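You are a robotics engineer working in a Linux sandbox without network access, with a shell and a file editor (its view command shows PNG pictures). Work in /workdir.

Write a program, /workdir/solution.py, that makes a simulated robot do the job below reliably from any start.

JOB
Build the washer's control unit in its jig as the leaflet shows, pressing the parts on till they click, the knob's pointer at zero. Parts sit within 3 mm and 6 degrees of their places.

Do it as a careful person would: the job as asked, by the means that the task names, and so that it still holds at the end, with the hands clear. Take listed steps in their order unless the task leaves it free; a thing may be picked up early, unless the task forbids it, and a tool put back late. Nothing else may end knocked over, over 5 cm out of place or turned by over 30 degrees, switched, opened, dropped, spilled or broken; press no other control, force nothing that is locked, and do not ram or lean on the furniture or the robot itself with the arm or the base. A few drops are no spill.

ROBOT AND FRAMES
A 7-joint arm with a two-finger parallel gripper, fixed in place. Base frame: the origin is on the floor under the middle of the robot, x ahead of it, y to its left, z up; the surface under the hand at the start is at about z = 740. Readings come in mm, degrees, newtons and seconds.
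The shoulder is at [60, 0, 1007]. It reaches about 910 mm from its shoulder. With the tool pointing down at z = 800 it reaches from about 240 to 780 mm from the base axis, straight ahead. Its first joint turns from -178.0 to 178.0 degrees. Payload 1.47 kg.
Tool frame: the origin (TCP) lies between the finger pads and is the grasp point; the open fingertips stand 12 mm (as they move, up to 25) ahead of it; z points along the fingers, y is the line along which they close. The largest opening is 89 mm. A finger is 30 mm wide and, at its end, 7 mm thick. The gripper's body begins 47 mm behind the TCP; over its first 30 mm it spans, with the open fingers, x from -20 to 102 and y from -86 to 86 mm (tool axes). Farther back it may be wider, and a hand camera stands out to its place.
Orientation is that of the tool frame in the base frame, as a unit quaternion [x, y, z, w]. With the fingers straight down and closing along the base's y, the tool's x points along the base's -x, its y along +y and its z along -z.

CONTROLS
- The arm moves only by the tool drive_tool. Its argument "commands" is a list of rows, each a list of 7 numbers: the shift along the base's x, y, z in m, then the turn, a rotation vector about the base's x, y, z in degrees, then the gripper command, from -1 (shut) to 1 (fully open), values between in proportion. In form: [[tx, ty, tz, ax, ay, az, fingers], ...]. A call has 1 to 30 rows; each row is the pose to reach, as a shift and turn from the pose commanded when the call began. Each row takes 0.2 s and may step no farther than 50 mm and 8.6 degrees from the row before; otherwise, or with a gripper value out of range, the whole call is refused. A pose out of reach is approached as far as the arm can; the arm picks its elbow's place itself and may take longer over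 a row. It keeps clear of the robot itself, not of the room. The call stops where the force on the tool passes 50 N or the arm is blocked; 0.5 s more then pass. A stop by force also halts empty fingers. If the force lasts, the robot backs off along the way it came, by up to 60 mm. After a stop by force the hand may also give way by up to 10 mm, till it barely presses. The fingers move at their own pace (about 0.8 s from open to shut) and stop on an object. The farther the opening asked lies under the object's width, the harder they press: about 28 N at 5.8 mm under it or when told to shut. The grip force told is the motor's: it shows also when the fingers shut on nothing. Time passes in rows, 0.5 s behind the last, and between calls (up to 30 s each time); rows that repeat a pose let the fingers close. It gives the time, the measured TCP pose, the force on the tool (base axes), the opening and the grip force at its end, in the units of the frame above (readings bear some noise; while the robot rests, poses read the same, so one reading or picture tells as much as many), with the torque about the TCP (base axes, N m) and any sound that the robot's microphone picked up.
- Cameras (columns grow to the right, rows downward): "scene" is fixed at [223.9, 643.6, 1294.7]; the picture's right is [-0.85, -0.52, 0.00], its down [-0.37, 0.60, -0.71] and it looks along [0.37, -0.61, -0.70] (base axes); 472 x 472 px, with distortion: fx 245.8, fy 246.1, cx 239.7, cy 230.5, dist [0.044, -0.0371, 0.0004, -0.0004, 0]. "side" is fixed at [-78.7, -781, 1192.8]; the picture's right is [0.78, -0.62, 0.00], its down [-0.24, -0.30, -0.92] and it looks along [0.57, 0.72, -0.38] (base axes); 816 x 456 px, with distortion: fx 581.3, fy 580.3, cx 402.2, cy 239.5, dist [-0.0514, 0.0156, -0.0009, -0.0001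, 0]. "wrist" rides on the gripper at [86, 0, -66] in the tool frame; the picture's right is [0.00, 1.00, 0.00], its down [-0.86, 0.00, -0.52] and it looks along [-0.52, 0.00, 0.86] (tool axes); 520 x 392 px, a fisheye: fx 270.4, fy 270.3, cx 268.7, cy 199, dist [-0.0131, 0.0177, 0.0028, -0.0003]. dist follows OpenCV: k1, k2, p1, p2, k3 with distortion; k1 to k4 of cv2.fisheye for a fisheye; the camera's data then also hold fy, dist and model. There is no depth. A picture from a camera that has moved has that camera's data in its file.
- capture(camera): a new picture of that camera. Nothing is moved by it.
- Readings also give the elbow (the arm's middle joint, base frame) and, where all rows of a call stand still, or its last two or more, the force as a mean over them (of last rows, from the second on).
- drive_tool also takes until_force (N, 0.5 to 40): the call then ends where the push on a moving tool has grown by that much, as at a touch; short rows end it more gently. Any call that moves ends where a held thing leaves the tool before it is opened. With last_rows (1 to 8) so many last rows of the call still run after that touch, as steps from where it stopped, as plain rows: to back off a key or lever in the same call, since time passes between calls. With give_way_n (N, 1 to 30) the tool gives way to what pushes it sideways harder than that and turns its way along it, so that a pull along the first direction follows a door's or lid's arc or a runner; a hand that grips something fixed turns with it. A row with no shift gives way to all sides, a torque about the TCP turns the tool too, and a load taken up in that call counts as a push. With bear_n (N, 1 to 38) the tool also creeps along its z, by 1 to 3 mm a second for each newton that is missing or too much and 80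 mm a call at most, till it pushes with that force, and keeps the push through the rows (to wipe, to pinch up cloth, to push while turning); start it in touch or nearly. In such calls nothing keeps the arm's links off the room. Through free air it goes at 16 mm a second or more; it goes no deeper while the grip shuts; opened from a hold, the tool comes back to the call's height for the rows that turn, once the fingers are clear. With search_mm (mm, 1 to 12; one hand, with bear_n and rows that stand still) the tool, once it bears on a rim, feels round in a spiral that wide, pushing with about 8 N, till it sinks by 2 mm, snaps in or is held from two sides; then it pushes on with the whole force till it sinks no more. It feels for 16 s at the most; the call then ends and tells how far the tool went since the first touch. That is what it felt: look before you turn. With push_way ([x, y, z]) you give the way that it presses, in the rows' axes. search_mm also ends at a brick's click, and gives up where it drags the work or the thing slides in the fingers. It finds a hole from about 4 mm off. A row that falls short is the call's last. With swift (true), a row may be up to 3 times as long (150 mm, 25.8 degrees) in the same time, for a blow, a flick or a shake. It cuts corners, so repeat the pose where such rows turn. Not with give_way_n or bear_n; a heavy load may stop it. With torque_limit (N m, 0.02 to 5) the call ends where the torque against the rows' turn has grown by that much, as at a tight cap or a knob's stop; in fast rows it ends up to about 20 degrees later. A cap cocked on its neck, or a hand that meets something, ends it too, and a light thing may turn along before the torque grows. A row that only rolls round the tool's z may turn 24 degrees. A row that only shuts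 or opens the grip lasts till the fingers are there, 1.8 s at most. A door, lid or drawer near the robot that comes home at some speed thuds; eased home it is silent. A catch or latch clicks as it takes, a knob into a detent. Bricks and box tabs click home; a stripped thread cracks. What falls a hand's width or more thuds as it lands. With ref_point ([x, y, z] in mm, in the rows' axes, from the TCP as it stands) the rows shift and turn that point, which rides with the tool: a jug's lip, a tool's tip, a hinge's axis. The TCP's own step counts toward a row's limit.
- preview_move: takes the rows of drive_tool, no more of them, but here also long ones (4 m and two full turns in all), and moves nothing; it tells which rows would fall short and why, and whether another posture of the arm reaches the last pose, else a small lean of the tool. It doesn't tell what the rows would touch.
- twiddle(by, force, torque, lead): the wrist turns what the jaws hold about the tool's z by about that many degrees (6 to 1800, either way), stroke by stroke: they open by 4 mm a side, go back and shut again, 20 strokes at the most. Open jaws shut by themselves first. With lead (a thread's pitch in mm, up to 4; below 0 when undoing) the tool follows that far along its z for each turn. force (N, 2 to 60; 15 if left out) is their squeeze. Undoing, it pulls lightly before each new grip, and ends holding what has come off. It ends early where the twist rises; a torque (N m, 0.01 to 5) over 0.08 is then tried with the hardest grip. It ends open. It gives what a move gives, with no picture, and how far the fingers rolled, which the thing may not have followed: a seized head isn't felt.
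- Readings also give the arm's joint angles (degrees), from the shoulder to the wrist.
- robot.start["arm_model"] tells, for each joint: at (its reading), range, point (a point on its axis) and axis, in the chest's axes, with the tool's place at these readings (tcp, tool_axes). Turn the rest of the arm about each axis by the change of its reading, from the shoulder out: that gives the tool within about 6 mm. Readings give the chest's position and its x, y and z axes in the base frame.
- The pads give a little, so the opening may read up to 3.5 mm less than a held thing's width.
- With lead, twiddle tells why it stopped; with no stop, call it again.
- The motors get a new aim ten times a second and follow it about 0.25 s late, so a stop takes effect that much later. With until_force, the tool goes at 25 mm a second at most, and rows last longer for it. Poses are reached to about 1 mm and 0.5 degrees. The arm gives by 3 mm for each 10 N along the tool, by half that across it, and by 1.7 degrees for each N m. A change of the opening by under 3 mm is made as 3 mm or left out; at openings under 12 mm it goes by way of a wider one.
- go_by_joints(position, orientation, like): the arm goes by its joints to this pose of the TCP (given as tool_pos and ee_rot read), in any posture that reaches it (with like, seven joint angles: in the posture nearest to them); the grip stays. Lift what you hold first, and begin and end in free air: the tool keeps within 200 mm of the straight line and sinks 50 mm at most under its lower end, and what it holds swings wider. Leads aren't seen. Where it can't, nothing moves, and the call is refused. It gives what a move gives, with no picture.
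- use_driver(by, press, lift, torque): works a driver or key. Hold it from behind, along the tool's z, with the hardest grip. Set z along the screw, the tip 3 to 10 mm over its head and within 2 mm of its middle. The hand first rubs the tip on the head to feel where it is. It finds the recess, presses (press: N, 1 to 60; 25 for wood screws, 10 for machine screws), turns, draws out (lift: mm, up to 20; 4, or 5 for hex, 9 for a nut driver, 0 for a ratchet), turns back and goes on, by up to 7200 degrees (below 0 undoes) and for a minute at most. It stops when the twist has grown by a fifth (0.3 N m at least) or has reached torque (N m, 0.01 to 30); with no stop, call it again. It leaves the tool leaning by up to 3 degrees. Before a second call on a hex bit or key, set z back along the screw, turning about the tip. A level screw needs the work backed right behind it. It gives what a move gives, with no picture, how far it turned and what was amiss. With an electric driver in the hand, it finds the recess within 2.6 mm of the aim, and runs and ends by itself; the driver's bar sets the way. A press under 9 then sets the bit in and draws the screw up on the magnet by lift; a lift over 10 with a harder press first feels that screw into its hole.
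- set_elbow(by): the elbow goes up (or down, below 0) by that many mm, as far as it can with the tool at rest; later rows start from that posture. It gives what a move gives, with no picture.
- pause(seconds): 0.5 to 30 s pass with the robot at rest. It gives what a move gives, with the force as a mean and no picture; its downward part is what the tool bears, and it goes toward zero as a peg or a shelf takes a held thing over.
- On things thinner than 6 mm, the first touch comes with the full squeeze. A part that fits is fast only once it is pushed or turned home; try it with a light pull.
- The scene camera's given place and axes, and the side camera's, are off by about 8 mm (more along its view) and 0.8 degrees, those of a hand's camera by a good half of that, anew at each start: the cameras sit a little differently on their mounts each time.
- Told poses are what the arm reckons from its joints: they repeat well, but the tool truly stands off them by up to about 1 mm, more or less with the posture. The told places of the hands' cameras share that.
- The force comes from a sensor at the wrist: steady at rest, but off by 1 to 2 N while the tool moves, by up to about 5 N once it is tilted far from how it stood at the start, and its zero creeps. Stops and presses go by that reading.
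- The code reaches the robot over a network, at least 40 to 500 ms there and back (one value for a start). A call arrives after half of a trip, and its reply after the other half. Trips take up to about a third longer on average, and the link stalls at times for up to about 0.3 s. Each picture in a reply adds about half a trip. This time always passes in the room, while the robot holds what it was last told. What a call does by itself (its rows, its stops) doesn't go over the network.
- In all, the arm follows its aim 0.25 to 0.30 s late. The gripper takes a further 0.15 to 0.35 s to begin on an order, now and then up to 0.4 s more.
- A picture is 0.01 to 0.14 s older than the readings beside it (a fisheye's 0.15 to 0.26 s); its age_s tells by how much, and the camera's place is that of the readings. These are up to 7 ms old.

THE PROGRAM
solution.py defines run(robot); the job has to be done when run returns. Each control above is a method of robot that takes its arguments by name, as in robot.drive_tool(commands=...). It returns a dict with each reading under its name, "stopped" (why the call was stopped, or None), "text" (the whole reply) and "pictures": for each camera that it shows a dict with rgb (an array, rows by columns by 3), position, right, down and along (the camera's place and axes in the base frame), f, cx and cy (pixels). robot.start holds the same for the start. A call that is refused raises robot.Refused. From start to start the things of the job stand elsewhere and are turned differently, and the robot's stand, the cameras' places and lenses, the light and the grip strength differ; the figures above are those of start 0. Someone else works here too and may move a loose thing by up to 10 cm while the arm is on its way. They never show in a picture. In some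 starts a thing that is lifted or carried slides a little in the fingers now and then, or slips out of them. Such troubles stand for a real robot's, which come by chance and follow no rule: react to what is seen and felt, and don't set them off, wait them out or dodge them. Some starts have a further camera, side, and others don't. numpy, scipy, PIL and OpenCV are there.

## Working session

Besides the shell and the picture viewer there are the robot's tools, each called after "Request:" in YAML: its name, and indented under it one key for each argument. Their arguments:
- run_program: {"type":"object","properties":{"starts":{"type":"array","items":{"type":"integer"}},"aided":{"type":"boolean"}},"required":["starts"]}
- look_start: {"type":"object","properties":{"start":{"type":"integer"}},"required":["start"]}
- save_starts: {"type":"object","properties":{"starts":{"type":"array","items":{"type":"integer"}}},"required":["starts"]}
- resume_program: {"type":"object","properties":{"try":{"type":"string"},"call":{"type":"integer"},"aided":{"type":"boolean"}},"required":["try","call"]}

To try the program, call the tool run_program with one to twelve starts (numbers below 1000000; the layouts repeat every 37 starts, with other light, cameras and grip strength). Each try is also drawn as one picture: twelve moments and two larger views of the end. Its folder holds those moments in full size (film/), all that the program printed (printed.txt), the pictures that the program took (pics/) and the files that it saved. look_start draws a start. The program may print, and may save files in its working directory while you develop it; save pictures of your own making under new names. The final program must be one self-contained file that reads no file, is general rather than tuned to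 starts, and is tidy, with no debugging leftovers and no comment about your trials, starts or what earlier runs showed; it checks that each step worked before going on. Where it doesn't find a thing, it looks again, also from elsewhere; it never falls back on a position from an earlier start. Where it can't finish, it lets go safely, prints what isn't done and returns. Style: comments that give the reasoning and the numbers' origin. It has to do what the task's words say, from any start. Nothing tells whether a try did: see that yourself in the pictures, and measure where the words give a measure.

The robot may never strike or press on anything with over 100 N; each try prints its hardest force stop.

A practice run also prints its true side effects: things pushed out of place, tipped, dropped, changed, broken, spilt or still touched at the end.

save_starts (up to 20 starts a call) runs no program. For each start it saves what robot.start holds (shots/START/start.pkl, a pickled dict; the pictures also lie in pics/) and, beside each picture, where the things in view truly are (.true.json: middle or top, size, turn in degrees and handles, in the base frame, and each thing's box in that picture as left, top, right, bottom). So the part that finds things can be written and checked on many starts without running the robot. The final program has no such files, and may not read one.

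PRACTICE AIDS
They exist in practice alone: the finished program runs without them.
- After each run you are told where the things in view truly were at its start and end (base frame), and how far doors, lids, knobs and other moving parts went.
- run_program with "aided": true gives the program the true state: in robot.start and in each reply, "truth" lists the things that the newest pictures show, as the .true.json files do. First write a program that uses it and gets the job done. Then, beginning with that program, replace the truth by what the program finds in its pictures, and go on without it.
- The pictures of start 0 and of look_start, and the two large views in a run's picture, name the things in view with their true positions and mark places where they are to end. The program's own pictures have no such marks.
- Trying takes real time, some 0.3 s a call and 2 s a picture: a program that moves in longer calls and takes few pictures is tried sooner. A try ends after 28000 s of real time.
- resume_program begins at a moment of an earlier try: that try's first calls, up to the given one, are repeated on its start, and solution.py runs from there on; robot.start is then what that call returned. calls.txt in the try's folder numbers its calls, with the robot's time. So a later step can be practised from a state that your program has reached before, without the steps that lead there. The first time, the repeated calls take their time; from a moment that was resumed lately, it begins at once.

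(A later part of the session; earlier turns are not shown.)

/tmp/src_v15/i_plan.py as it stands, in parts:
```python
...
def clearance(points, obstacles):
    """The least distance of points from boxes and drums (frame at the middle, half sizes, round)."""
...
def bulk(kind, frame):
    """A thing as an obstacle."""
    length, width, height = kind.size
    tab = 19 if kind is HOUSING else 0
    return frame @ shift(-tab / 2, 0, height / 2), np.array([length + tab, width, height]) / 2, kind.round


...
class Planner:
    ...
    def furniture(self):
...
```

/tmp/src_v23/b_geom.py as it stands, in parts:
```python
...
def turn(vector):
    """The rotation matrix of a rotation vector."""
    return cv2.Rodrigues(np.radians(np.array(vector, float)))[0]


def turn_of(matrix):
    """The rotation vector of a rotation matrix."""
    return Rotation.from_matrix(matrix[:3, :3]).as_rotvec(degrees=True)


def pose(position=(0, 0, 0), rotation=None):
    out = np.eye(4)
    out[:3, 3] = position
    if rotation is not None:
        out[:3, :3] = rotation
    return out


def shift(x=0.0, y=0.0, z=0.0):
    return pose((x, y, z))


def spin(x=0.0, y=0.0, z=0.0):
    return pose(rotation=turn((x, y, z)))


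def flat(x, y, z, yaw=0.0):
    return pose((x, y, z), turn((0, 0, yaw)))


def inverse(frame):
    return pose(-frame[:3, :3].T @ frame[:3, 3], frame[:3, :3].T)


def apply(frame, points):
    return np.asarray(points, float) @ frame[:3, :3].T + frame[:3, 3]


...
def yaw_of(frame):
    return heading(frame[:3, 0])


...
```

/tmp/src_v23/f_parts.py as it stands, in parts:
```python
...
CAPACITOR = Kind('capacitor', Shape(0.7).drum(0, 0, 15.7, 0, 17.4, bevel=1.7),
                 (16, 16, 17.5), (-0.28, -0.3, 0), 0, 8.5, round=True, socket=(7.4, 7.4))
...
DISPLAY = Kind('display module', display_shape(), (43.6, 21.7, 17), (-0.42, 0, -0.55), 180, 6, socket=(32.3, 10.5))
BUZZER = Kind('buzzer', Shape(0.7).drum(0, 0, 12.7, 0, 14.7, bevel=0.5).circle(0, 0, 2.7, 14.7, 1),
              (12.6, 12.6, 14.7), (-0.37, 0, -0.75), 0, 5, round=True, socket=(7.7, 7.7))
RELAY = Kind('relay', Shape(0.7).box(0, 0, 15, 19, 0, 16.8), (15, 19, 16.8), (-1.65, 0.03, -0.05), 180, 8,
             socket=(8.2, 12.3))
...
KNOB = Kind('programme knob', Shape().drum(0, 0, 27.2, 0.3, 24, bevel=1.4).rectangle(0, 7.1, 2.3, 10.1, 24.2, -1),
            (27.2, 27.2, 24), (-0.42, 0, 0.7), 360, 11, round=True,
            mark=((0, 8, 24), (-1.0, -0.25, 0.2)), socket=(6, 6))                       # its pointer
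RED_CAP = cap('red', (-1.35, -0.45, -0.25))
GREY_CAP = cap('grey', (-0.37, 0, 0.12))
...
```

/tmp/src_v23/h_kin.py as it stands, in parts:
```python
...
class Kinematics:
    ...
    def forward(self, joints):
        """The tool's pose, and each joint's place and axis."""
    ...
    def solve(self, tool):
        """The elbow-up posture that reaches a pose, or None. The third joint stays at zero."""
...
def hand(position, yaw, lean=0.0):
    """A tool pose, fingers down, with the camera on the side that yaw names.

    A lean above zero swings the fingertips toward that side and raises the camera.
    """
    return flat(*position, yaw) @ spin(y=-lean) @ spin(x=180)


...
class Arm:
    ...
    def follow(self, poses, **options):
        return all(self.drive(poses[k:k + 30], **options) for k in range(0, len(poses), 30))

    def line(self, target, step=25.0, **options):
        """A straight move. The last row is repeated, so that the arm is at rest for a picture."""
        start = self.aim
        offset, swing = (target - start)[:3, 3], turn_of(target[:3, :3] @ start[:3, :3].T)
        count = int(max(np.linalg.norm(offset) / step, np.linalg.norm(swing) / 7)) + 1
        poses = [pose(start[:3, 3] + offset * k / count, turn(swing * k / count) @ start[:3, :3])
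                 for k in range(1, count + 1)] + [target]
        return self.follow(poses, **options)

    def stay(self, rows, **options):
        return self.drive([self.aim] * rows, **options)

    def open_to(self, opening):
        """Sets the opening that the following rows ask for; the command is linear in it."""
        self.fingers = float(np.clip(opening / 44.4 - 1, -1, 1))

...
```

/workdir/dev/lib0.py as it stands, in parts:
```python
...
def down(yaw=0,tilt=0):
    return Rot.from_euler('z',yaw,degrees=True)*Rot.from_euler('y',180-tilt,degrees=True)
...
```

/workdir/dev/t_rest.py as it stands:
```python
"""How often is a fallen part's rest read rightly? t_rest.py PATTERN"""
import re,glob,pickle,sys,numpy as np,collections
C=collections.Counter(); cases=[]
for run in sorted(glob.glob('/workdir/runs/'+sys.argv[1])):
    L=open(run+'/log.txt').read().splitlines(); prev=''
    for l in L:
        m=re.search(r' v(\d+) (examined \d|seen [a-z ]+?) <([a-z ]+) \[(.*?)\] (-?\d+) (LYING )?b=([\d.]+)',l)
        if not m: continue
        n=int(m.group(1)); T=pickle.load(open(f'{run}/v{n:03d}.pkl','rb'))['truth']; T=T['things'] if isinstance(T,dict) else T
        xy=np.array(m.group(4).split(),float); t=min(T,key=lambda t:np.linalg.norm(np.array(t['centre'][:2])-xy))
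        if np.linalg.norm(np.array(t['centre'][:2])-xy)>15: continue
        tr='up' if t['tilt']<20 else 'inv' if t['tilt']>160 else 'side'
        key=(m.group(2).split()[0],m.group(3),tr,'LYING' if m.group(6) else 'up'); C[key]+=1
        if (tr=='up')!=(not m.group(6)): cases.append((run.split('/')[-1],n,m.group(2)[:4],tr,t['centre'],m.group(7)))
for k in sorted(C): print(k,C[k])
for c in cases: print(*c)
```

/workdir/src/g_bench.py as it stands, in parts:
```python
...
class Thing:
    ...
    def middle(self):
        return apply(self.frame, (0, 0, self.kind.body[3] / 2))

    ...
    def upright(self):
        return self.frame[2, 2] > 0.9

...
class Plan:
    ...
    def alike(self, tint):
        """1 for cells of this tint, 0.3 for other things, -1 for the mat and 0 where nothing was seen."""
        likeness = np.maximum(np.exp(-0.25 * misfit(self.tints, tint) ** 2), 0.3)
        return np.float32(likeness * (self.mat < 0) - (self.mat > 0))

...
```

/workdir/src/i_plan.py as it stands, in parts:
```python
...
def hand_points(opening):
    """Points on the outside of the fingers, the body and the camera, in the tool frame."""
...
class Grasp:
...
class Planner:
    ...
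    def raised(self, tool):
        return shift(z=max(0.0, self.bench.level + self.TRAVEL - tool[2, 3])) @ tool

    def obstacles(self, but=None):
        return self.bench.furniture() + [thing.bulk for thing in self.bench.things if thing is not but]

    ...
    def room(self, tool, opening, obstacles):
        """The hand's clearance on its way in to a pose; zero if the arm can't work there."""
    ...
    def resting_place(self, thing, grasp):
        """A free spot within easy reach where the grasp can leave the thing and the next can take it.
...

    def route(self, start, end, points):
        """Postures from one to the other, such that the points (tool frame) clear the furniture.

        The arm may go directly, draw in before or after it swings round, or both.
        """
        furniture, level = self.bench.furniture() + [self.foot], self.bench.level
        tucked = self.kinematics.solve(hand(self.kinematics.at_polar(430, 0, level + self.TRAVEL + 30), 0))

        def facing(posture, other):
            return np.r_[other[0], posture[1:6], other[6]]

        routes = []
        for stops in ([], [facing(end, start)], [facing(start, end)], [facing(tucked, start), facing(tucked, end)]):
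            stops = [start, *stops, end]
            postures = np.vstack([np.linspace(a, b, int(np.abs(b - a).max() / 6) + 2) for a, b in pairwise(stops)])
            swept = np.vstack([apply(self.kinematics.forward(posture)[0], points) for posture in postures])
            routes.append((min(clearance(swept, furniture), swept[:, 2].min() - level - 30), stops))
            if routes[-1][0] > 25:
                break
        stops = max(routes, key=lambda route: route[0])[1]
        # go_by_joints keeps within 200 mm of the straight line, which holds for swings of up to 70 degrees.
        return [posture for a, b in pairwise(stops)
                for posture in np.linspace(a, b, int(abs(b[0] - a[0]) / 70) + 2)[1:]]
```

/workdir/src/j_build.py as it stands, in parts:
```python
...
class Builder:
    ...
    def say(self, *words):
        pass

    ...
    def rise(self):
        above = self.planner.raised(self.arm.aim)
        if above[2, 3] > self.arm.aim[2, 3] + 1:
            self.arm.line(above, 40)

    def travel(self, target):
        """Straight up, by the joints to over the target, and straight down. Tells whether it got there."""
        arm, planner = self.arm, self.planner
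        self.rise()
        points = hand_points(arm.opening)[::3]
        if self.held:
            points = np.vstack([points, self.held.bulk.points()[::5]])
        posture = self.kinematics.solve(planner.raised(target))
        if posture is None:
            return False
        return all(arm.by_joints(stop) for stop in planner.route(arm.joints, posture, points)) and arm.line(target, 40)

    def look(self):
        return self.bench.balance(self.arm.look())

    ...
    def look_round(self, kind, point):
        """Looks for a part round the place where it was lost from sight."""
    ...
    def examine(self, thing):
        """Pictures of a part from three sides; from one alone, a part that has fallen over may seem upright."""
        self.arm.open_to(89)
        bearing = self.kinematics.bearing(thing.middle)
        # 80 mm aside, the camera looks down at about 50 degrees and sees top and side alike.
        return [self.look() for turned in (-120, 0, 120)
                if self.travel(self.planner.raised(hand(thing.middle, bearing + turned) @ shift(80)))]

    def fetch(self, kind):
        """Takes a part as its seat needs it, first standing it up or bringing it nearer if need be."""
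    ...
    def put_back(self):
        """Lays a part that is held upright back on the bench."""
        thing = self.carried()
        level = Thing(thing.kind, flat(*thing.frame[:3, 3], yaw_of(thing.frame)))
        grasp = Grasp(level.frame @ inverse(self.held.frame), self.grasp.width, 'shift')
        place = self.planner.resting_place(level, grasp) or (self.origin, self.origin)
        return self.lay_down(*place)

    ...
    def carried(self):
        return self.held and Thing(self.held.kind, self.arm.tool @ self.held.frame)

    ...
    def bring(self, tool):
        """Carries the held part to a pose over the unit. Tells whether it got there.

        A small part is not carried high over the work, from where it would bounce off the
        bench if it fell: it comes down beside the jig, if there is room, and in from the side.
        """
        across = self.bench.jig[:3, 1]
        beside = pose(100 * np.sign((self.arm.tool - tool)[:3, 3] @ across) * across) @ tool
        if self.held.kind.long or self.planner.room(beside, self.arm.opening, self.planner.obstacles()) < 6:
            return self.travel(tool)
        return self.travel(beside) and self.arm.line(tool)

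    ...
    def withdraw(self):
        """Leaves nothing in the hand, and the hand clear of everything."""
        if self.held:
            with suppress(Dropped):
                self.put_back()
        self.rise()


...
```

```bash
cd /workdir && rm -rf /tmp/src_v24 && cp -r src /tmp/src_v24 && cat > dev/sub.py <<'E'
def sub(f,a,b):
    f='/workdir/src/'+f; t=open(f).read(); assert t.count(a)==1,(f,a,t.count(a)); open(f,'w').write(t.replace(a,b))
E
python3 - <<'E'
exec(open('/workdir/dev/sub.py').read())
sub('h_kin.py','''    def line(self, target, step=25.0, **options):
        """A straight move. The last row is repeated, so that the arm is at rest for a picture."""
        start = self.aim
        offset, swing = (target - start)[:3, 3], turn_of(target[:3, :3] @ start[:3, :3].T)
        count = int(max(np.linalg.norm(offset) / step, np.linalg.norm(swing) / 7)) + 1
        poses = [pose(start[:3, 3] + offset * k / count, turn(swing * k / count) @ start[:3, :3])
                 for k in range(1, count + 1)] + [target]
        return self.follow(poses, **options)
''','''    def line(self, target, step=25.0, via=(), **options):
        """Straight moves from pose to pose. The last row is repeated, so that the arm is at rest for a picture."""
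        poses = []
        for start, end in pairwise([self.aim, *via, target]):
            offset, swing = (end - start)[:3, 3], turn_of(end[:3, :3] @ start[:3, :3].T)
            count = int(max(np.linalg.norm(offset) / step, np.linalg.norm(swing) / 7)) + 1
            poses += [pose(start[:3, 3] + offset * k / count, turn(swing * k / count) @ start[:3, :3])
                      for k in range(1, count + 1)]
        return self.follow(poses + [target], **options)
''')
sub('i_plan.py','''    def route(self, start, end, points):
''','''    def low_way(self, joints, start, end, points):
        """Poses on the joints' direct way from one to the other, as low as the points (tool frame) allow; or None.

        40 mm over the bench, they pass over every loose part, wherever it may lie by now.
        """
        posture = self.kinematics.solve(end)
        if posture is None:
            return None
        postures = np.linspace(joints, posture, 4 * int(np.abs(posture - joints).max() / 6) + 5)
        way = [start, *(self.kinematics.forward(between)[0] for between in postures[1:-1]), end]
        depth = max(-(points @ tool[2, :3]).min() for tool in way)
        for height in range(40, 101, 15):
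            way = [shift(z=self.bench.level + height + depth - tool[2, 3]) @ tool for tool in way]
            if clearance(np.vstack([apply(tool, points) for tool in way]), self.bench.furniture() + [self.foot]) > 15:
                return way[::4]
        return None

    def route(self, start, end, points):
''')
sub('j_build.py','''        """Straight up, by the joints to over the target, and straight down. Tells whether it got there."""
        arm, planner = self.arm, self.planner
        self.rise()
        points = hand_points(arm.opening)[::3]
        if self.held:
            points = np.vstack([points, self.held.bulk.points()[::5]])
        posture''','''        """Straight up, across to over the target, and straight down. Tells whether it got there."""
        arm, planner = self.arm, self.planner
        points = hand_points(arm.opening)[::3]
        if self.held:
            points = np.vstack([points, self.held.bulk.points()[::5]])
            # A small part is carried low: the higher it falls from, the farther it bounces and rolls.
            way = not self.held.kind.long and planner.low_way(arm.joints, arm.aim, target, points)
            if way:
                return arm.line(target, via=way)
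        self.rise()
        posture''')
sub('j_build.py','''        A small part is not carried high over the work, from where it would bounce off the
        bench if it fell: it comes down beside the jig, if there is room, and in from the side.
''','''        A small one goes round the work rather than along it, and comes in from the side, if there is room.
''')
sub('j_build.py','''        """Pictures of a part from three sides; from one alone, a part that has fallen over may seem upright."""
        self.arm.open_to(89)
        bearing = self.kinematics.bearing(thing.middle)
        # 80 mm aside, the camera looks down at about 50 degrees and sees top and side alike.
        return [self.look() for turned in (-120, 0, 120)
                if self.travel(self.planner.raised(hand(thing.middle, bearing + turned) @ shift(80)))]
''','''        """Close pictures of a part from three sides; in one from afar, a part that has fallen over may seem upright."""
        self.arm.open_to(89)
        views = []
        for turned in (-120, 0, 120):
            # With the TCP 55 mm over the bench, the camera looks down at about 50 degrees and sees top and
            # side alike. Where the hand has no room for that, it stands back along the line of sight.
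            near = hand((*thing.middle[:2], self.bench.level + 55), self.kinematics.bearing(thing.middle) + turned)
            stances = [near @ shift(0.75 * back, 0, -back) for back in (0, 30, 60, 95)]
            stances = [tool for tool in stances if self.planner.room(tool, 89, self.planner.obstacles()) > 8]
            if stances and self.travel(stances[0]):
                views.append(self.look())
        return views
''')
E
cat > dev/exp5.py <<'E'


# ---- experiment: tumble small parts on the mat, then fetch them
def _truth(b):
    r = b.arm.robot.capture(camera='scene'); b.arm.calls += 1; T = r.get('truth') or []; T = T['things'] if isinstance(T, dict) else T
    return T
def _exp(self, step):
    arm, bench = self.arm, self.bench
    rng = np.random.default_rng(int(abs(bench.jig[0, 3] * 1000)))
    kinds = [GREY_CAP, RED_CAP, BUZZER, GREY_CAP, CAPACITOR, KNOB, RED_CAP, RELAY, BUZZER, DISPLAY]; n = int(rng.integers(10))
    while arm.reply['clock'] < 1300:
        kind = kinds[n % 10]; n += 1
        self.say('=====', kind.name)
        try:
            self.fetch(kind)
            self.origin = self.carried().frame
            thing = self.carried(); level = Thing(kind, flat(*thing.frame[:3, 3], yaw_of(thing.frame)))
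            grasp = Grasp(level.frame @ inverse(self.held.frame), self.grasp.width, 'flip', swing=(0, -55, 0))
            place = self.planner.resting_place(level, Grasp(grasp.tool, grasp.width, 'shift'))
            if not place: self.put_back(); continue
            tool = shift(z=45) @ place[0] @ inverse(self.held.frame)
            lean = spin(y=-rng.uniform(25, 60))
            if self.planner.room(tool @ lean, 40, self.planner.obstacles()) > 5: tool = tool @ lean
            self.travel(tool); point = self.carried().middle
            arm.load = self.held = None; arm.open_to(60); arm.stay(1); self.rise(); self.tumbled.add(kind); arm.stay(8)
            self.say('LET FALL')
            rest = [t for t in bench.things if t.kind is kind]
            self.look_round(kind, point)
            hidden = [t for t in bench.things if t.kind is kind and t in rest]
            for t in hidden: t.belief *= 0.01
            self.fetch(kind); self.look(); self.say('FETCHED')
            self.origin = self.carried().frame; self.put_back(); self.tumbled.discard(kind)
            for t in hidden: t.belief *= 100
        except Dropped:
            self.say('DROPPED'); point = self.carried().middle; self.held = arm.load = None; self.rise(); arm.stay(10); self.tumbled.add(kind); self.look_round(kind, point)
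        except Stuck as e:
            self.say('NOTE', e)
    self.withdraw(); raise SystemExit
Builder.build = _exp
_run5 = run
def run(robot):
    try: _run5(robot)
    except SystemExit: pass
E
dev/mk.sh dev/debug.py dev/exp5.py
```

```text
(no output)
```

Request:
run_program:
  starts: [0,3,8,9,10,12]
  aided: true

```text
start 0: the program ran to its end; ended at 1307 s after 717 calls; force stops 0; side effects: none; picture: runs/030_start0/film.png
truly, at the start (base frame, mm): unit housing middle [369.0, 383.0, 748.0], turned -81.0 degrees; circuit board middle [633.0, 288.0, 750.0], turned -90.0 degrees; purple capacitor middle [289.0, -95.0, 749.0], turned -39.0 degrees; selector switch middle [383.0, -198.0, 751.0], turned -52.0 degrees; display module middle [331.0, -402.0, 748.0], turned 121.0 degrees; buzzer middle [374.0, -265.0, 748.0], turned 59.0 degrees; relay middle [277.0, 116.0, 748.0], turned 42.0 degrees; relay middle [512.0, -169.0, 748.0], turned 64.0 degrees; relay middle [549.0, -402.0, 748.0], turned -109.0 degrees; fascia middle [520.0, 349.0, 753.0], turned -78.0 degrees; display bezel middle [443.0, -296.0, 744.0], turned -121.0 degrees; dial ring middle [314.0, -34.0, 744.0], turned 108.0 degrees; programme knob middle [459.0, -219.0, 752.0], turned 119.0 degrees; red button cap middle [431.0, -166.0, 746.0], turned -44.0 degrees; grey button cap middle [582.0, -118.0, 746.0], turned -96.0 degrees; grey button cap middle [313.0, 19.0, 746.0], turned -167.0 degrees
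truly, at the end (base frame, mm): unit housing middle [369.0, 383.0, 748.0], turned -81.0 degrees; circuit board middle [633.0, 288.0, 750.0], turned -90.0 degrees; purple capacitor middle [523.0, -224.0, 749.0], turned 116.0 degrees; selector switch middle [383.0, -198.0, 751.0], turned -52.0 degrees; display module middle [376.0, -445.0, 748.0], turned -103.0 degrees; buzzer middle [413.0, -367.0, 748.0], turned -68.0 degrees; relay middle [277.0, 116.0, 748.0], turned 42.0 degrees; relay middle [477.0, -169.0, 748.0], turned 8.0 degrees; relay middle [549.0, -402.0, 748.0], turned -109.0 degrees; fascia middle [520.0, 349.0, 753.0], turned -78.0 degrees; display bezel middle [443.0, -296.0, 744.0], turned -121.0 degrees; dial ring middle [314.0, -34.0, 744.0], turned 108.0 degrees; programme knob middle [508.0, -302.0, 752.0], turned 146.0 degrees; red button cap middle [574.0, -167.0, 746.0], turned 178.0 degrees; grey button cap middle [582.0, -118.0, 746.0], turned -96.0 degrees; grey button cap middle [568.0, 53.0, 746.0], turned -168.0 degrees

start 3: the program ran to its end; ended at 1439 s after 785 calls; force stops 0; side effects: none; picture: runs/030_start3/film.png
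truly, at the start (base frame, mm): unit housing middle [428.0, 497.0, 748.0], turned -78.0 degrees; circuit board middle [533.0, 459.0, 750.0], turned -91.0 degrees; purple capacitor middle [705.0, 137.0, 749.0], turned -167.0 degrees; selector switch middle [397.0, 127.0, 751.0], turned -164.0 degrees; display module middle [695.0, 73.0, 748.0], turned 133.0 degrees; buzzer middle [506.0, -182.0, 748.0], turned 77.0 degrees; relay middle [449.0, 190.0, 748.0], turned -92.0 degrees; relay middle [530.0, -99.0, 748.0], turned 34.0 degrees; relay middle [613.0, -78.0, 748.0], turned -44.0 degrees; fascia middle [662.0, 430.0, 753.0], turned -112.0 degrees; display bezel middle [448.0, -130.0, 744.0], turned 180.0 degrees; dial ring middle [575.0, -372.0, 744.0], turned 77.0 degrees; programme knob middle [425.0, 66.0, 752.0], turned 113.0 degrees; red button cap middle [650.0, 255.0, 746.0], turned 92.0 degrees; grey button cap middle [370.0, -37.0, 746.0], turned 104.0 degrees; grey button cap middle [742.0, -166.0, 746.0], turned -50.0 degrees
truly, at the end (base frame, mm): unit housing middle [428.0, 497.0, 748.0], turned -78.0 degrees; circuit board middle [533.0, 459.0, 750.0], turned -91.0 degrees; purple capacitor middle [672.0, 151.0, 749.0], turned -102.0 degrees; selector switch middle [397.0, 127.0, 751.0], turned -164.0 degrees; display module middle [687.0, 65.0, 748.0], turned 36.0 degrees; buzzer middle [534.0, -192.0, 748.0], turned -134.0 degrees; relay middle [415.0, 277.0, 748.0], turned -113.0 degrees; relay middle [530.0, -99.0, 748.0], turned 34.0 degrees; relay middle [613.0, -78.0, 748.0], turned -44.0 degrees; fascia middle [662.0, 430.0, 753.0], turned -112.0 degrees; display bezel middle [448.0, -130.0, 744.0], turned 180.0 degrees; dial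 ring middle [575.0, -372.0, 744.0], turned 77.0 degrees; programme knob middle [445.0, 67.0, 752.0], turned 128.0 degrees; red button cap middle [463.0, 314.0, 746.0], turned 165.0 degrees; grey button cap middle [370.0, -37.0, 746.0], turned 104.0 degrees; grey button cap middle [742.0, -166.0, 746.0], turned -50.0 degrees

start 8: the program ran to its end; ended at 1417 s after 717 calls; force stops 0; side effects: none; picture: runs/030_start8/film.png
truly, at the start (base frame, mm): unit housing middle [365.0, 544.0, 748.0], turned -92.0 degrees; circuit board middle [394.0, 277.0, 750.0], turned 6.0 degrees; purple capacitor middle [586.0, -347.0, 749.0], turned -17.0 degrees; selector switch middle [340.0, 185.0, 751.0], turned 148.0 degrees; display module middle [338.0, -69.0, 748.0], turned 94.0 degrees; buzzer middle [546.0, -195.0, 748.0], turned 40.0 degrees; relay middle [323.0, 128.0, 748.0], turned -107.0 degrees; relay middle [393.0, -399.0, 748.0], turned -84.0 degrees; relay middle [612.0, 30.0, 748.0], turned 76.0 degrees; fascia middle [607.0, 468.0, 753.0], turned 32.0 degrees; display bezel middle [599.0, -92.0, 744.0], turned -50.0 degrees; dial ring middle [296.0, 73.0, 744.0], turned 5.0 degrees; programme knob middle [735.0, -257.0, 752.0], turned 38.0 degrees; red button cap middle [380.0, -308.0, 746.0], turned 169.0 degrees; grey button cap middle [339.0, -440.0, 746.0], turned 109.0 degrees; grey button cap middle [536.0, 78.0, 746.0], turned -162.0 degrees
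truly, at the end (base frame, mm): unit housing middle [365.0, 544.0, 748.0], turned -92.0 degrees; circuit board middle [394.0, 277.0, 750.0], turned 6.0 degrees; purple capacitor middle [507.0, -303.0, 749.0], turned 98.0 degrees; selector switch middle [340.0, 185.0, 751.0], turned 148.0 degrees; display module middle [496.0, -109.0, 748.0], turned -164.0 degrees; buzzer middle [545.0, -158.0, 748.0], turned 90.0 degrees; relay middle [323.0, 128.0, 748.0], turned -107.0 degrees; relay middle [393.0, -399.0, 748.0], turned -84.0 degrees; relay middle [597.0, 56.0, 748.0], turned -144.0 degrees; fascia middle [607.0, 468.0, 753.0], turned 32.0 degrees; display bezel middle [599.0, -92.0, 744.0], turned -50.0 degrees; dial ring middle [296.0, 73.0, 744.0], turned 5.0 degrees; programme knob middle [603.0, -177.0, 752.0], turned 103.0 degrees; red button cap middle [457.0, -268.0, 746.0], turned 95.0 degrees; grey button cap middle [339.0, -440.0, 746.0], turned 109.0 degrees; grey button cap middle [556.0, 123.0, 746.0], turned -152.0 degrees

start 9: the program ran to its end; ended at 1315 s after 680 calls; force stops 0; side effects: none; picture: runs/030_start9/film.png
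truly, at the start (base frame, mm): unit housing middle [323.0, 525.0, 748.0], turned -105.0 degrees; circuit board middle [447.0, 475.0, 750.0], turned -91.0 degrees; purple capacitor middle [457.0, -84.0, 749.0], turned 144.0 degrees; selector switch middle [591.0, 99.0, 751.0], turned -84.0 degrees; display module middle [333.0, -160.0, 748.0], turned -72.0 degrees; buzzer middle [529.0, -291.0, 748.0], turned 58.0 degrees; relay middle [580.0, 158.0, 748.0], turned -112.0 degrees; relay middle [595.0, -25.0, 748.0], turned -133.0 degrees; relay middle [438.0, -248.0, 748.0], turned -162.0 degrees; fascia middle [682.0, 479.0, 753.0], turned 63.0 degrees; display bezel middle [692.0, -174.0, 744.0], turned 51.0 degrees; dial ring middle [307.0, -65.0, 744.0], turned 34.0 degrees; programme knob middle [619.0, -85.0, 752.0], turned -44.0 degrees; red button cap middle [374.0, -343.0, 746.0], turned -101.0 degrees; grey button cap middle [465.0, -170.0, 746.0], turned 85.0 degrees; grey button cap middle [288.0, 31.0, 746.0], turned 86.0 degrees
truly, at the end (base frame, mm): unit housing middle [323.0, 525.0, 748.0], turned -105.0 degrees; circuit board middle [447.0, 475.0, 750.0], turned -91.0 degrees; purple capacitor middle [538.0, -49.0, 749.0], turned -76.0 degrees; selector switch middle [591.0, 99.0, 751.0], turned -84.0 degrees; display module middle [533.0, -192.0, 748.0], turned 8.0 degrees; buzzer middle [388.0, -391.0, 748.0], turned -140.0 degrees; relay middle [580.0, 158.0, 748.0], turned -112.0 degrees; relay middle [595.0, -25.0, 748.0], turned -133.0 degrees; relay middle [438.0, -248.0, 748.0], turned -162.0 degrees; fascia middle [682.0, 479.0, 753.0], turned 63.0 degrees; display bezel middle [692.0, -174.0, 744.0], turned 51.0 degrees; dial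 ring middle [307.0, -65.0, 744.0], turned 34.0 degrees; programme knob middle [619.0, -85.0, 752.0], turned -44.0 degrees; red button cap middle [507.0, -278.0, 747.0], turned -139.0 degrees; grey button cap middle [465.0, -170.0, 746.0], turned 85.0 degrees; grey button cap middle [585.0, -131.0, 746.0], turned 1.0 degrees

start 10: the program ran to its end; ended at 1340 s after 730 calls; force stops 0; side effects: none; picture: runs/030_start10/film.png
truly, at the start (base frame, mm): unit housing middle [296.0, 332.0, 748.0], turned -85.0 degrees; circuit board middle [434.0, 314.0, 750.0], turned -84.0 degrees; purple capacitor middle [299.0, 35.0, 749.0], turned 15.0 degrees; selector switch middle [589.0, -138.0, 751.0], turned 150.0 degrees; display module middle [408.0, -434.0, 748.0], turned 150.0 degrees; buzzer middle [407.0, -186.0, 748.0], turned 55.0 degrees; relay middle [355.0, -209.0, 748.0], turned -35.0 degrees; relay middle [412.0, -357.0, 748.0], turned -90.0 degrees; relay middle [349.0, -62.0, 748.0], turned -16.0 degrees; fascia middle [543.0, 299.0, 753.0], turned -85.0 degrees; display bezel middle [526.0, -415.0, 744.0], turned 148.0 degrees; dial ring middle [289.0, -317.0, 744.0], turned 43.0 degrees; programme knob middle [582.0, -317.0, 752.0], turned -43.0 degrees; red button cap middle [331.0, -131.0, 746.0], turned 95.0 degrees; grey button cap middle [462.0, -253.0, 746.0], turned -29.0 degrees; grey button cap middle [541.0, -164.0, 746.0], turned -130.0 degrees
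truly, at the end (base frame, mm): unit housing middle [296.0, 332.0, 748.0], turned -85.0 degrees; circuit board middle [434.0, 314.0, 750.0], turned -84.0 degrees; purple capacitor middle [562.0, 89.0, 749.0], turned 65.0 degrees; selector switch middle [589.0, -138.0, 751.0], turned 150.0 degrees; display module middle [434.0, -424.0, 748.0], turned -66.0 degrees; buzzer middle [430.0, -365.0, 746.0], turned 8.0 degrees; relay middle [355.0, -209.0, 748.0], turned -35.0 degrees; relay middle [412.0, -357.0, 748.0], turned -90.0 degrees; relay middle [519.0, -224.0, 748.0], turned 4.0 degrees; fascia middle [543.0, 299.0, 753.0], turned -85.0 degrees; display bezel middle [526.0, -415.0, 744.0], turned 148.0 degrees; dial ring middle [289.0, -317.0, 744.0], turned 43.0 degrees; programme knob middle [508.0, -302.0, 752.0], turned 115.0 degrees; red button cap middle [438.0, -296.0, 746.0], turned -47.0 degrees; grey button cap middle [462.0, -253.0, 746.0], turned -29.0 degrees; grey button cap middle [541.0, -164.0, 746.0], turned -130.0 degrees

start 12: the program ran to its end; ended at 1586 s after 915 calls; force stops 0; side effects: wj relay2 on the floor; picture: runs/030_start12/film.png
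truly, at the start (base frame, mm): unit housing middle [58.0, 476.0, 748.0], turned 123.0 degrees; circuit board middle [132.0, 559.0, 750.0], turned -42.0 degrees; purple capacitor middle [276.0, 229.0, 749.0], turned 4.0 degrees; selector switch middle [254.0, 308.0, 751.0], turned -139.0 degrees; display module middle [680.0, 147.0, 748.0], turned 139.0 degrees; buzzer middle [580.0, 142.0, 748.0], turned 155.0 degrees; relay middle [362.0, 76.0, 748.0], turned -166.0 degrees; relay middle [760.0, 49.0, 748.0], turned -62.0 degrees; relay middle [463.0, 39.0, 748.0], turned -40.0 degrees; fascia middle [227.0, 613.0, 753.0], turned -51.0 degrees; display bezel middle [541.0, -61.0, 744.0], turned -140.0 degrees; dial ring middle [392.0, 172.0, 744.0], turned 49.0 degrees; programme knob middle [449.0, 93.0, 752.0], turned -145.0 degrees; red button cap middle [319.0, 271.0, 746.0], turned 67.0 degrees; grey button cap middle [600.0, 114.0, 746.0], turned -150.0 degrees; grey button cap middle [617.0, 69.0, 746.0], turned 29.0 degrees
truly, at the end (base frame, mm): unit housing middle [58.0, 476.0, 748.0], turned 123.0 degrees; circuit board middle [132.0, 559.0, 750.0], turned -42.0 degrees; purple capacitor middle [411.0, 204.0, 748.0], turned 0.0 degrees; selector switch middle [254.0, 308.0, 751.0], turned -139.0 degrees; display module middle [662.0, 206.0, 748.0], turned 143.0 degrees; buzzer middle [574.0, 167.0, 748.0], turned 129.0 degrees; relay middle [392.0, 85.0, 748.0], turned 167.0 degrees; relay middle [760.0, 49.0, 748.0], turned -62.0 degrees; relay middle [539.0, -158.0, 7.0], turned -62.0 degrees; fascia middle [227.0, 613.0, 753.0], turned -51.0 degrees; display bezel middle [541.0, -61.0, 744.0], turned -140.0 degrees; dial ring middle [392.0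, 172.0, 744.0], turned 49.0 degrees; programme knob middle [600.0, 19.0, 752.0], turned 50.0 degrees; red button cap middle [309.0, 258.0, 746.0], turned 168.0 degrees; grey button cap middle [600.0, 114.0, 746.0], turned -150.0 degrees; grey button cap middle [617.0, 69.0, 746.0], turned 29.0 degrees
```

```bash
cd /workdir && ls -d */ && ls tries | tail -20
```

```text
__pycache__/
dev/
pics/
runs/
shots/
src/
start0/
tmp/ls: cannot access 'tries': No such file or directory
```

```bash
cd /workdir && wc -l src/*.py && cat dev/exp5.py && cat dev/t_rest.py && cat dev/ev.py
```

```text
    28 src/a_head.py
    74 src/b_geom.py
   148 src/c_shape.py
   100 src/d_view.py
   176 src/e_fit.py
   134 src/f_parts.py
   420 src/g_bench.py
   170 src/h_kin.py
   311 src/i_plan.py
   602 src/j_build.py
  2163 total


# ---- experiment: tumble small parts on the mat, then fetch them
def _truth(b):
    r = b.arm.robot.capture(camera='scene'); b.arm.calls += 1; T = r.get('truth') or []; T = T['things'] if isinstance(T, dict) else T
    return T
def _exp(self, step):
    arm, bench = self.arm, self.bench
    rng = np.random.default_rng(int(abs(bench.jig[0, 3] * 1000)))
    kinds = [GREY_CAP, RED_CAP, BUZZER, GREY_CAP, CAPACITOR, KNOB, RED_CAP, RELAY, BUZZER, DISPLAY]; n = int(rng.integers(10))
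    while arm.reply['clock'] < 1300:
        kind = kinds[n % 10]; n += 1
        self.say('=====', kind.name)
        try:
            self.fetch(kind)
            self.origin = self.carried().frame
            thing = self.carried(); level = Thing(kind, flat(*thing.frame[:3, 3], yaw_of(thing.frame)))
            grasp = Grasp(level.frame @ inverse(self.held.frame), self.grasp.width, 'flip', swing=(0, -55, 0))
            place = self.planner.resting_place(level, Grasp(grasp.tool, grasp.width, 'shift'))
            if not place: self.put_back(); continue
            tool = shift(z=45) @ place[0] @ inverse(self.held.frame)
            lean = spin(y=-rng.uniform(25, 60))
            if self.planner.room(tool @ lean, 40, self.planner.obstacles()) > 5: tool = tool @ lean
            self.travel(tool); point = self.carried().middle
            arm.load = self.held = None; arm.open_to(60); arm.stay(1); self.rise(); self.tumbled.add(kind); arm.stay(8)
            self.say('LET FALL')
            rest = [t for t in bench.things if t.kind is kind]
            self.look_round(kind, point)
            hidden = [t for t in bench.things if t.kind is kind and t in rest]
            for t in hidden: t.belief *= 0.01
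            self.fetch(kind); self.look(); self.say('FETCHED')
            self.origin = self.carried().frame; self.put_back(); self.tumbled.discard(kind)
            for t in hidden: t.belief *= 100
        except Dropped:
            self.say('DROPPED'); point = self.carried().middle; self.held = arm.load = None; self.rise(); arm.stay(10); self.tumbled.add(kind); self.look_round(kind, point)
        except Stuck as e:
            self.say('NOTE', e)
    self.withdraw(); raise SystemExit
Builder.build = _exp
_run5 = run
def run(robot):
    try: _run5(robot)
    except SystemExit: pass
"""How often is a fallen part's rest read rightly? t_rest.py PATTERN"""
import re,glob,pickle,sys,numpy as np,collections
C=collections.Counter(); cases=[]
for run in sorted(glob.glob('/workdir/runs/'+sys.argv[1])):
    L=open(run+'/log.txt').read().splitlines(); prev=''
    for l in L:
        m=re.search(r' v(\d+) (examined \d|seen [a-z ]+?) <([a-z ]+) \[(.*?)\] (-?\d+) (LYING )?b=([\d.]+)',l)
        if not m: continue
        n=int(m.group(1)); T=pickle.load(open(f'{run}/v{n:03d}.pkl','rb'))['truth']; T=T['things'] if isinstance(T,dict) else T
        xy=np.array(m.group(4).split(),float); t=min(T,key=lambda t:np.linalg.norm(np.array(t['centre'][:2])-xy))
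        if np.linalg.norm(np.array(t['centre'][:2])-xy)>15: continue
        tr='up' if t['tilt']<20 else 'inv' if t['tilt']>160 else 'side'
        key=(m.group(2).split()[0],m.group(3),tr,'LYING' if m.group(6) else 'up'); C[key]+=1
        if (tr=='up')!=(not m.group(6)): cases.append((run.split('/')[-1],n,m.group(2)[:4],tr,t['centre'],m.group(7)))
for k in sorted(C): print(k,C[k])
for c in cases: print(*c)
"""Prints the unusual lines of logs."""
import sys,re,glob
import numpy as np
for run in sorted(sum((glob.glob(f'/workdir/runs/{a}') for a in sys.argv[1:]),[])):
    L=open(run+'/log.txt').read().splitlines(); print('##',run.split('/')[-1],L[-1][:60]); part=''; last=None; n=0
    for l in L:
        show=False
        if '=====' in l: part=l.split('===== ')[1]; continue
        if any(k in l for k in ('!!','DROP','looked round','descent','search','SLID','NOTE')): show=True
        if 'truth in tool' in l:
            v=np.array(re.search(r'\[(.*?)\]',l).group(1).split(),float); show=np.abs(v).max()>1.6
        if ' seen ' in l and 'None' in l.split('>')[0]: show=True
        if ' refitted ' in l and float(re.search(r'b=([\d.]+)',l).group(1))<.5: show=True
        if ' base ' in l and max(map(float,re.findall(r'([0-9.]+)\)',l) or [0]))<.45: show=True
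        if ' touch ' in l:
            v=np.array(re.search(r'\[(.*?)\]',l).group(1).split(),float); show=v[2]>(11 if 'knob' in part else 7 if 'housing' in part else 3.6)
        if ' stock ' in l and int(l.split()[4])!=18 and not part: print('   stock',l.split()[4])
        if show:
            n+=1
            if n<9: print('  ',part[:9],'|',re.sub(r'\s+',' ',l)[:150])
```

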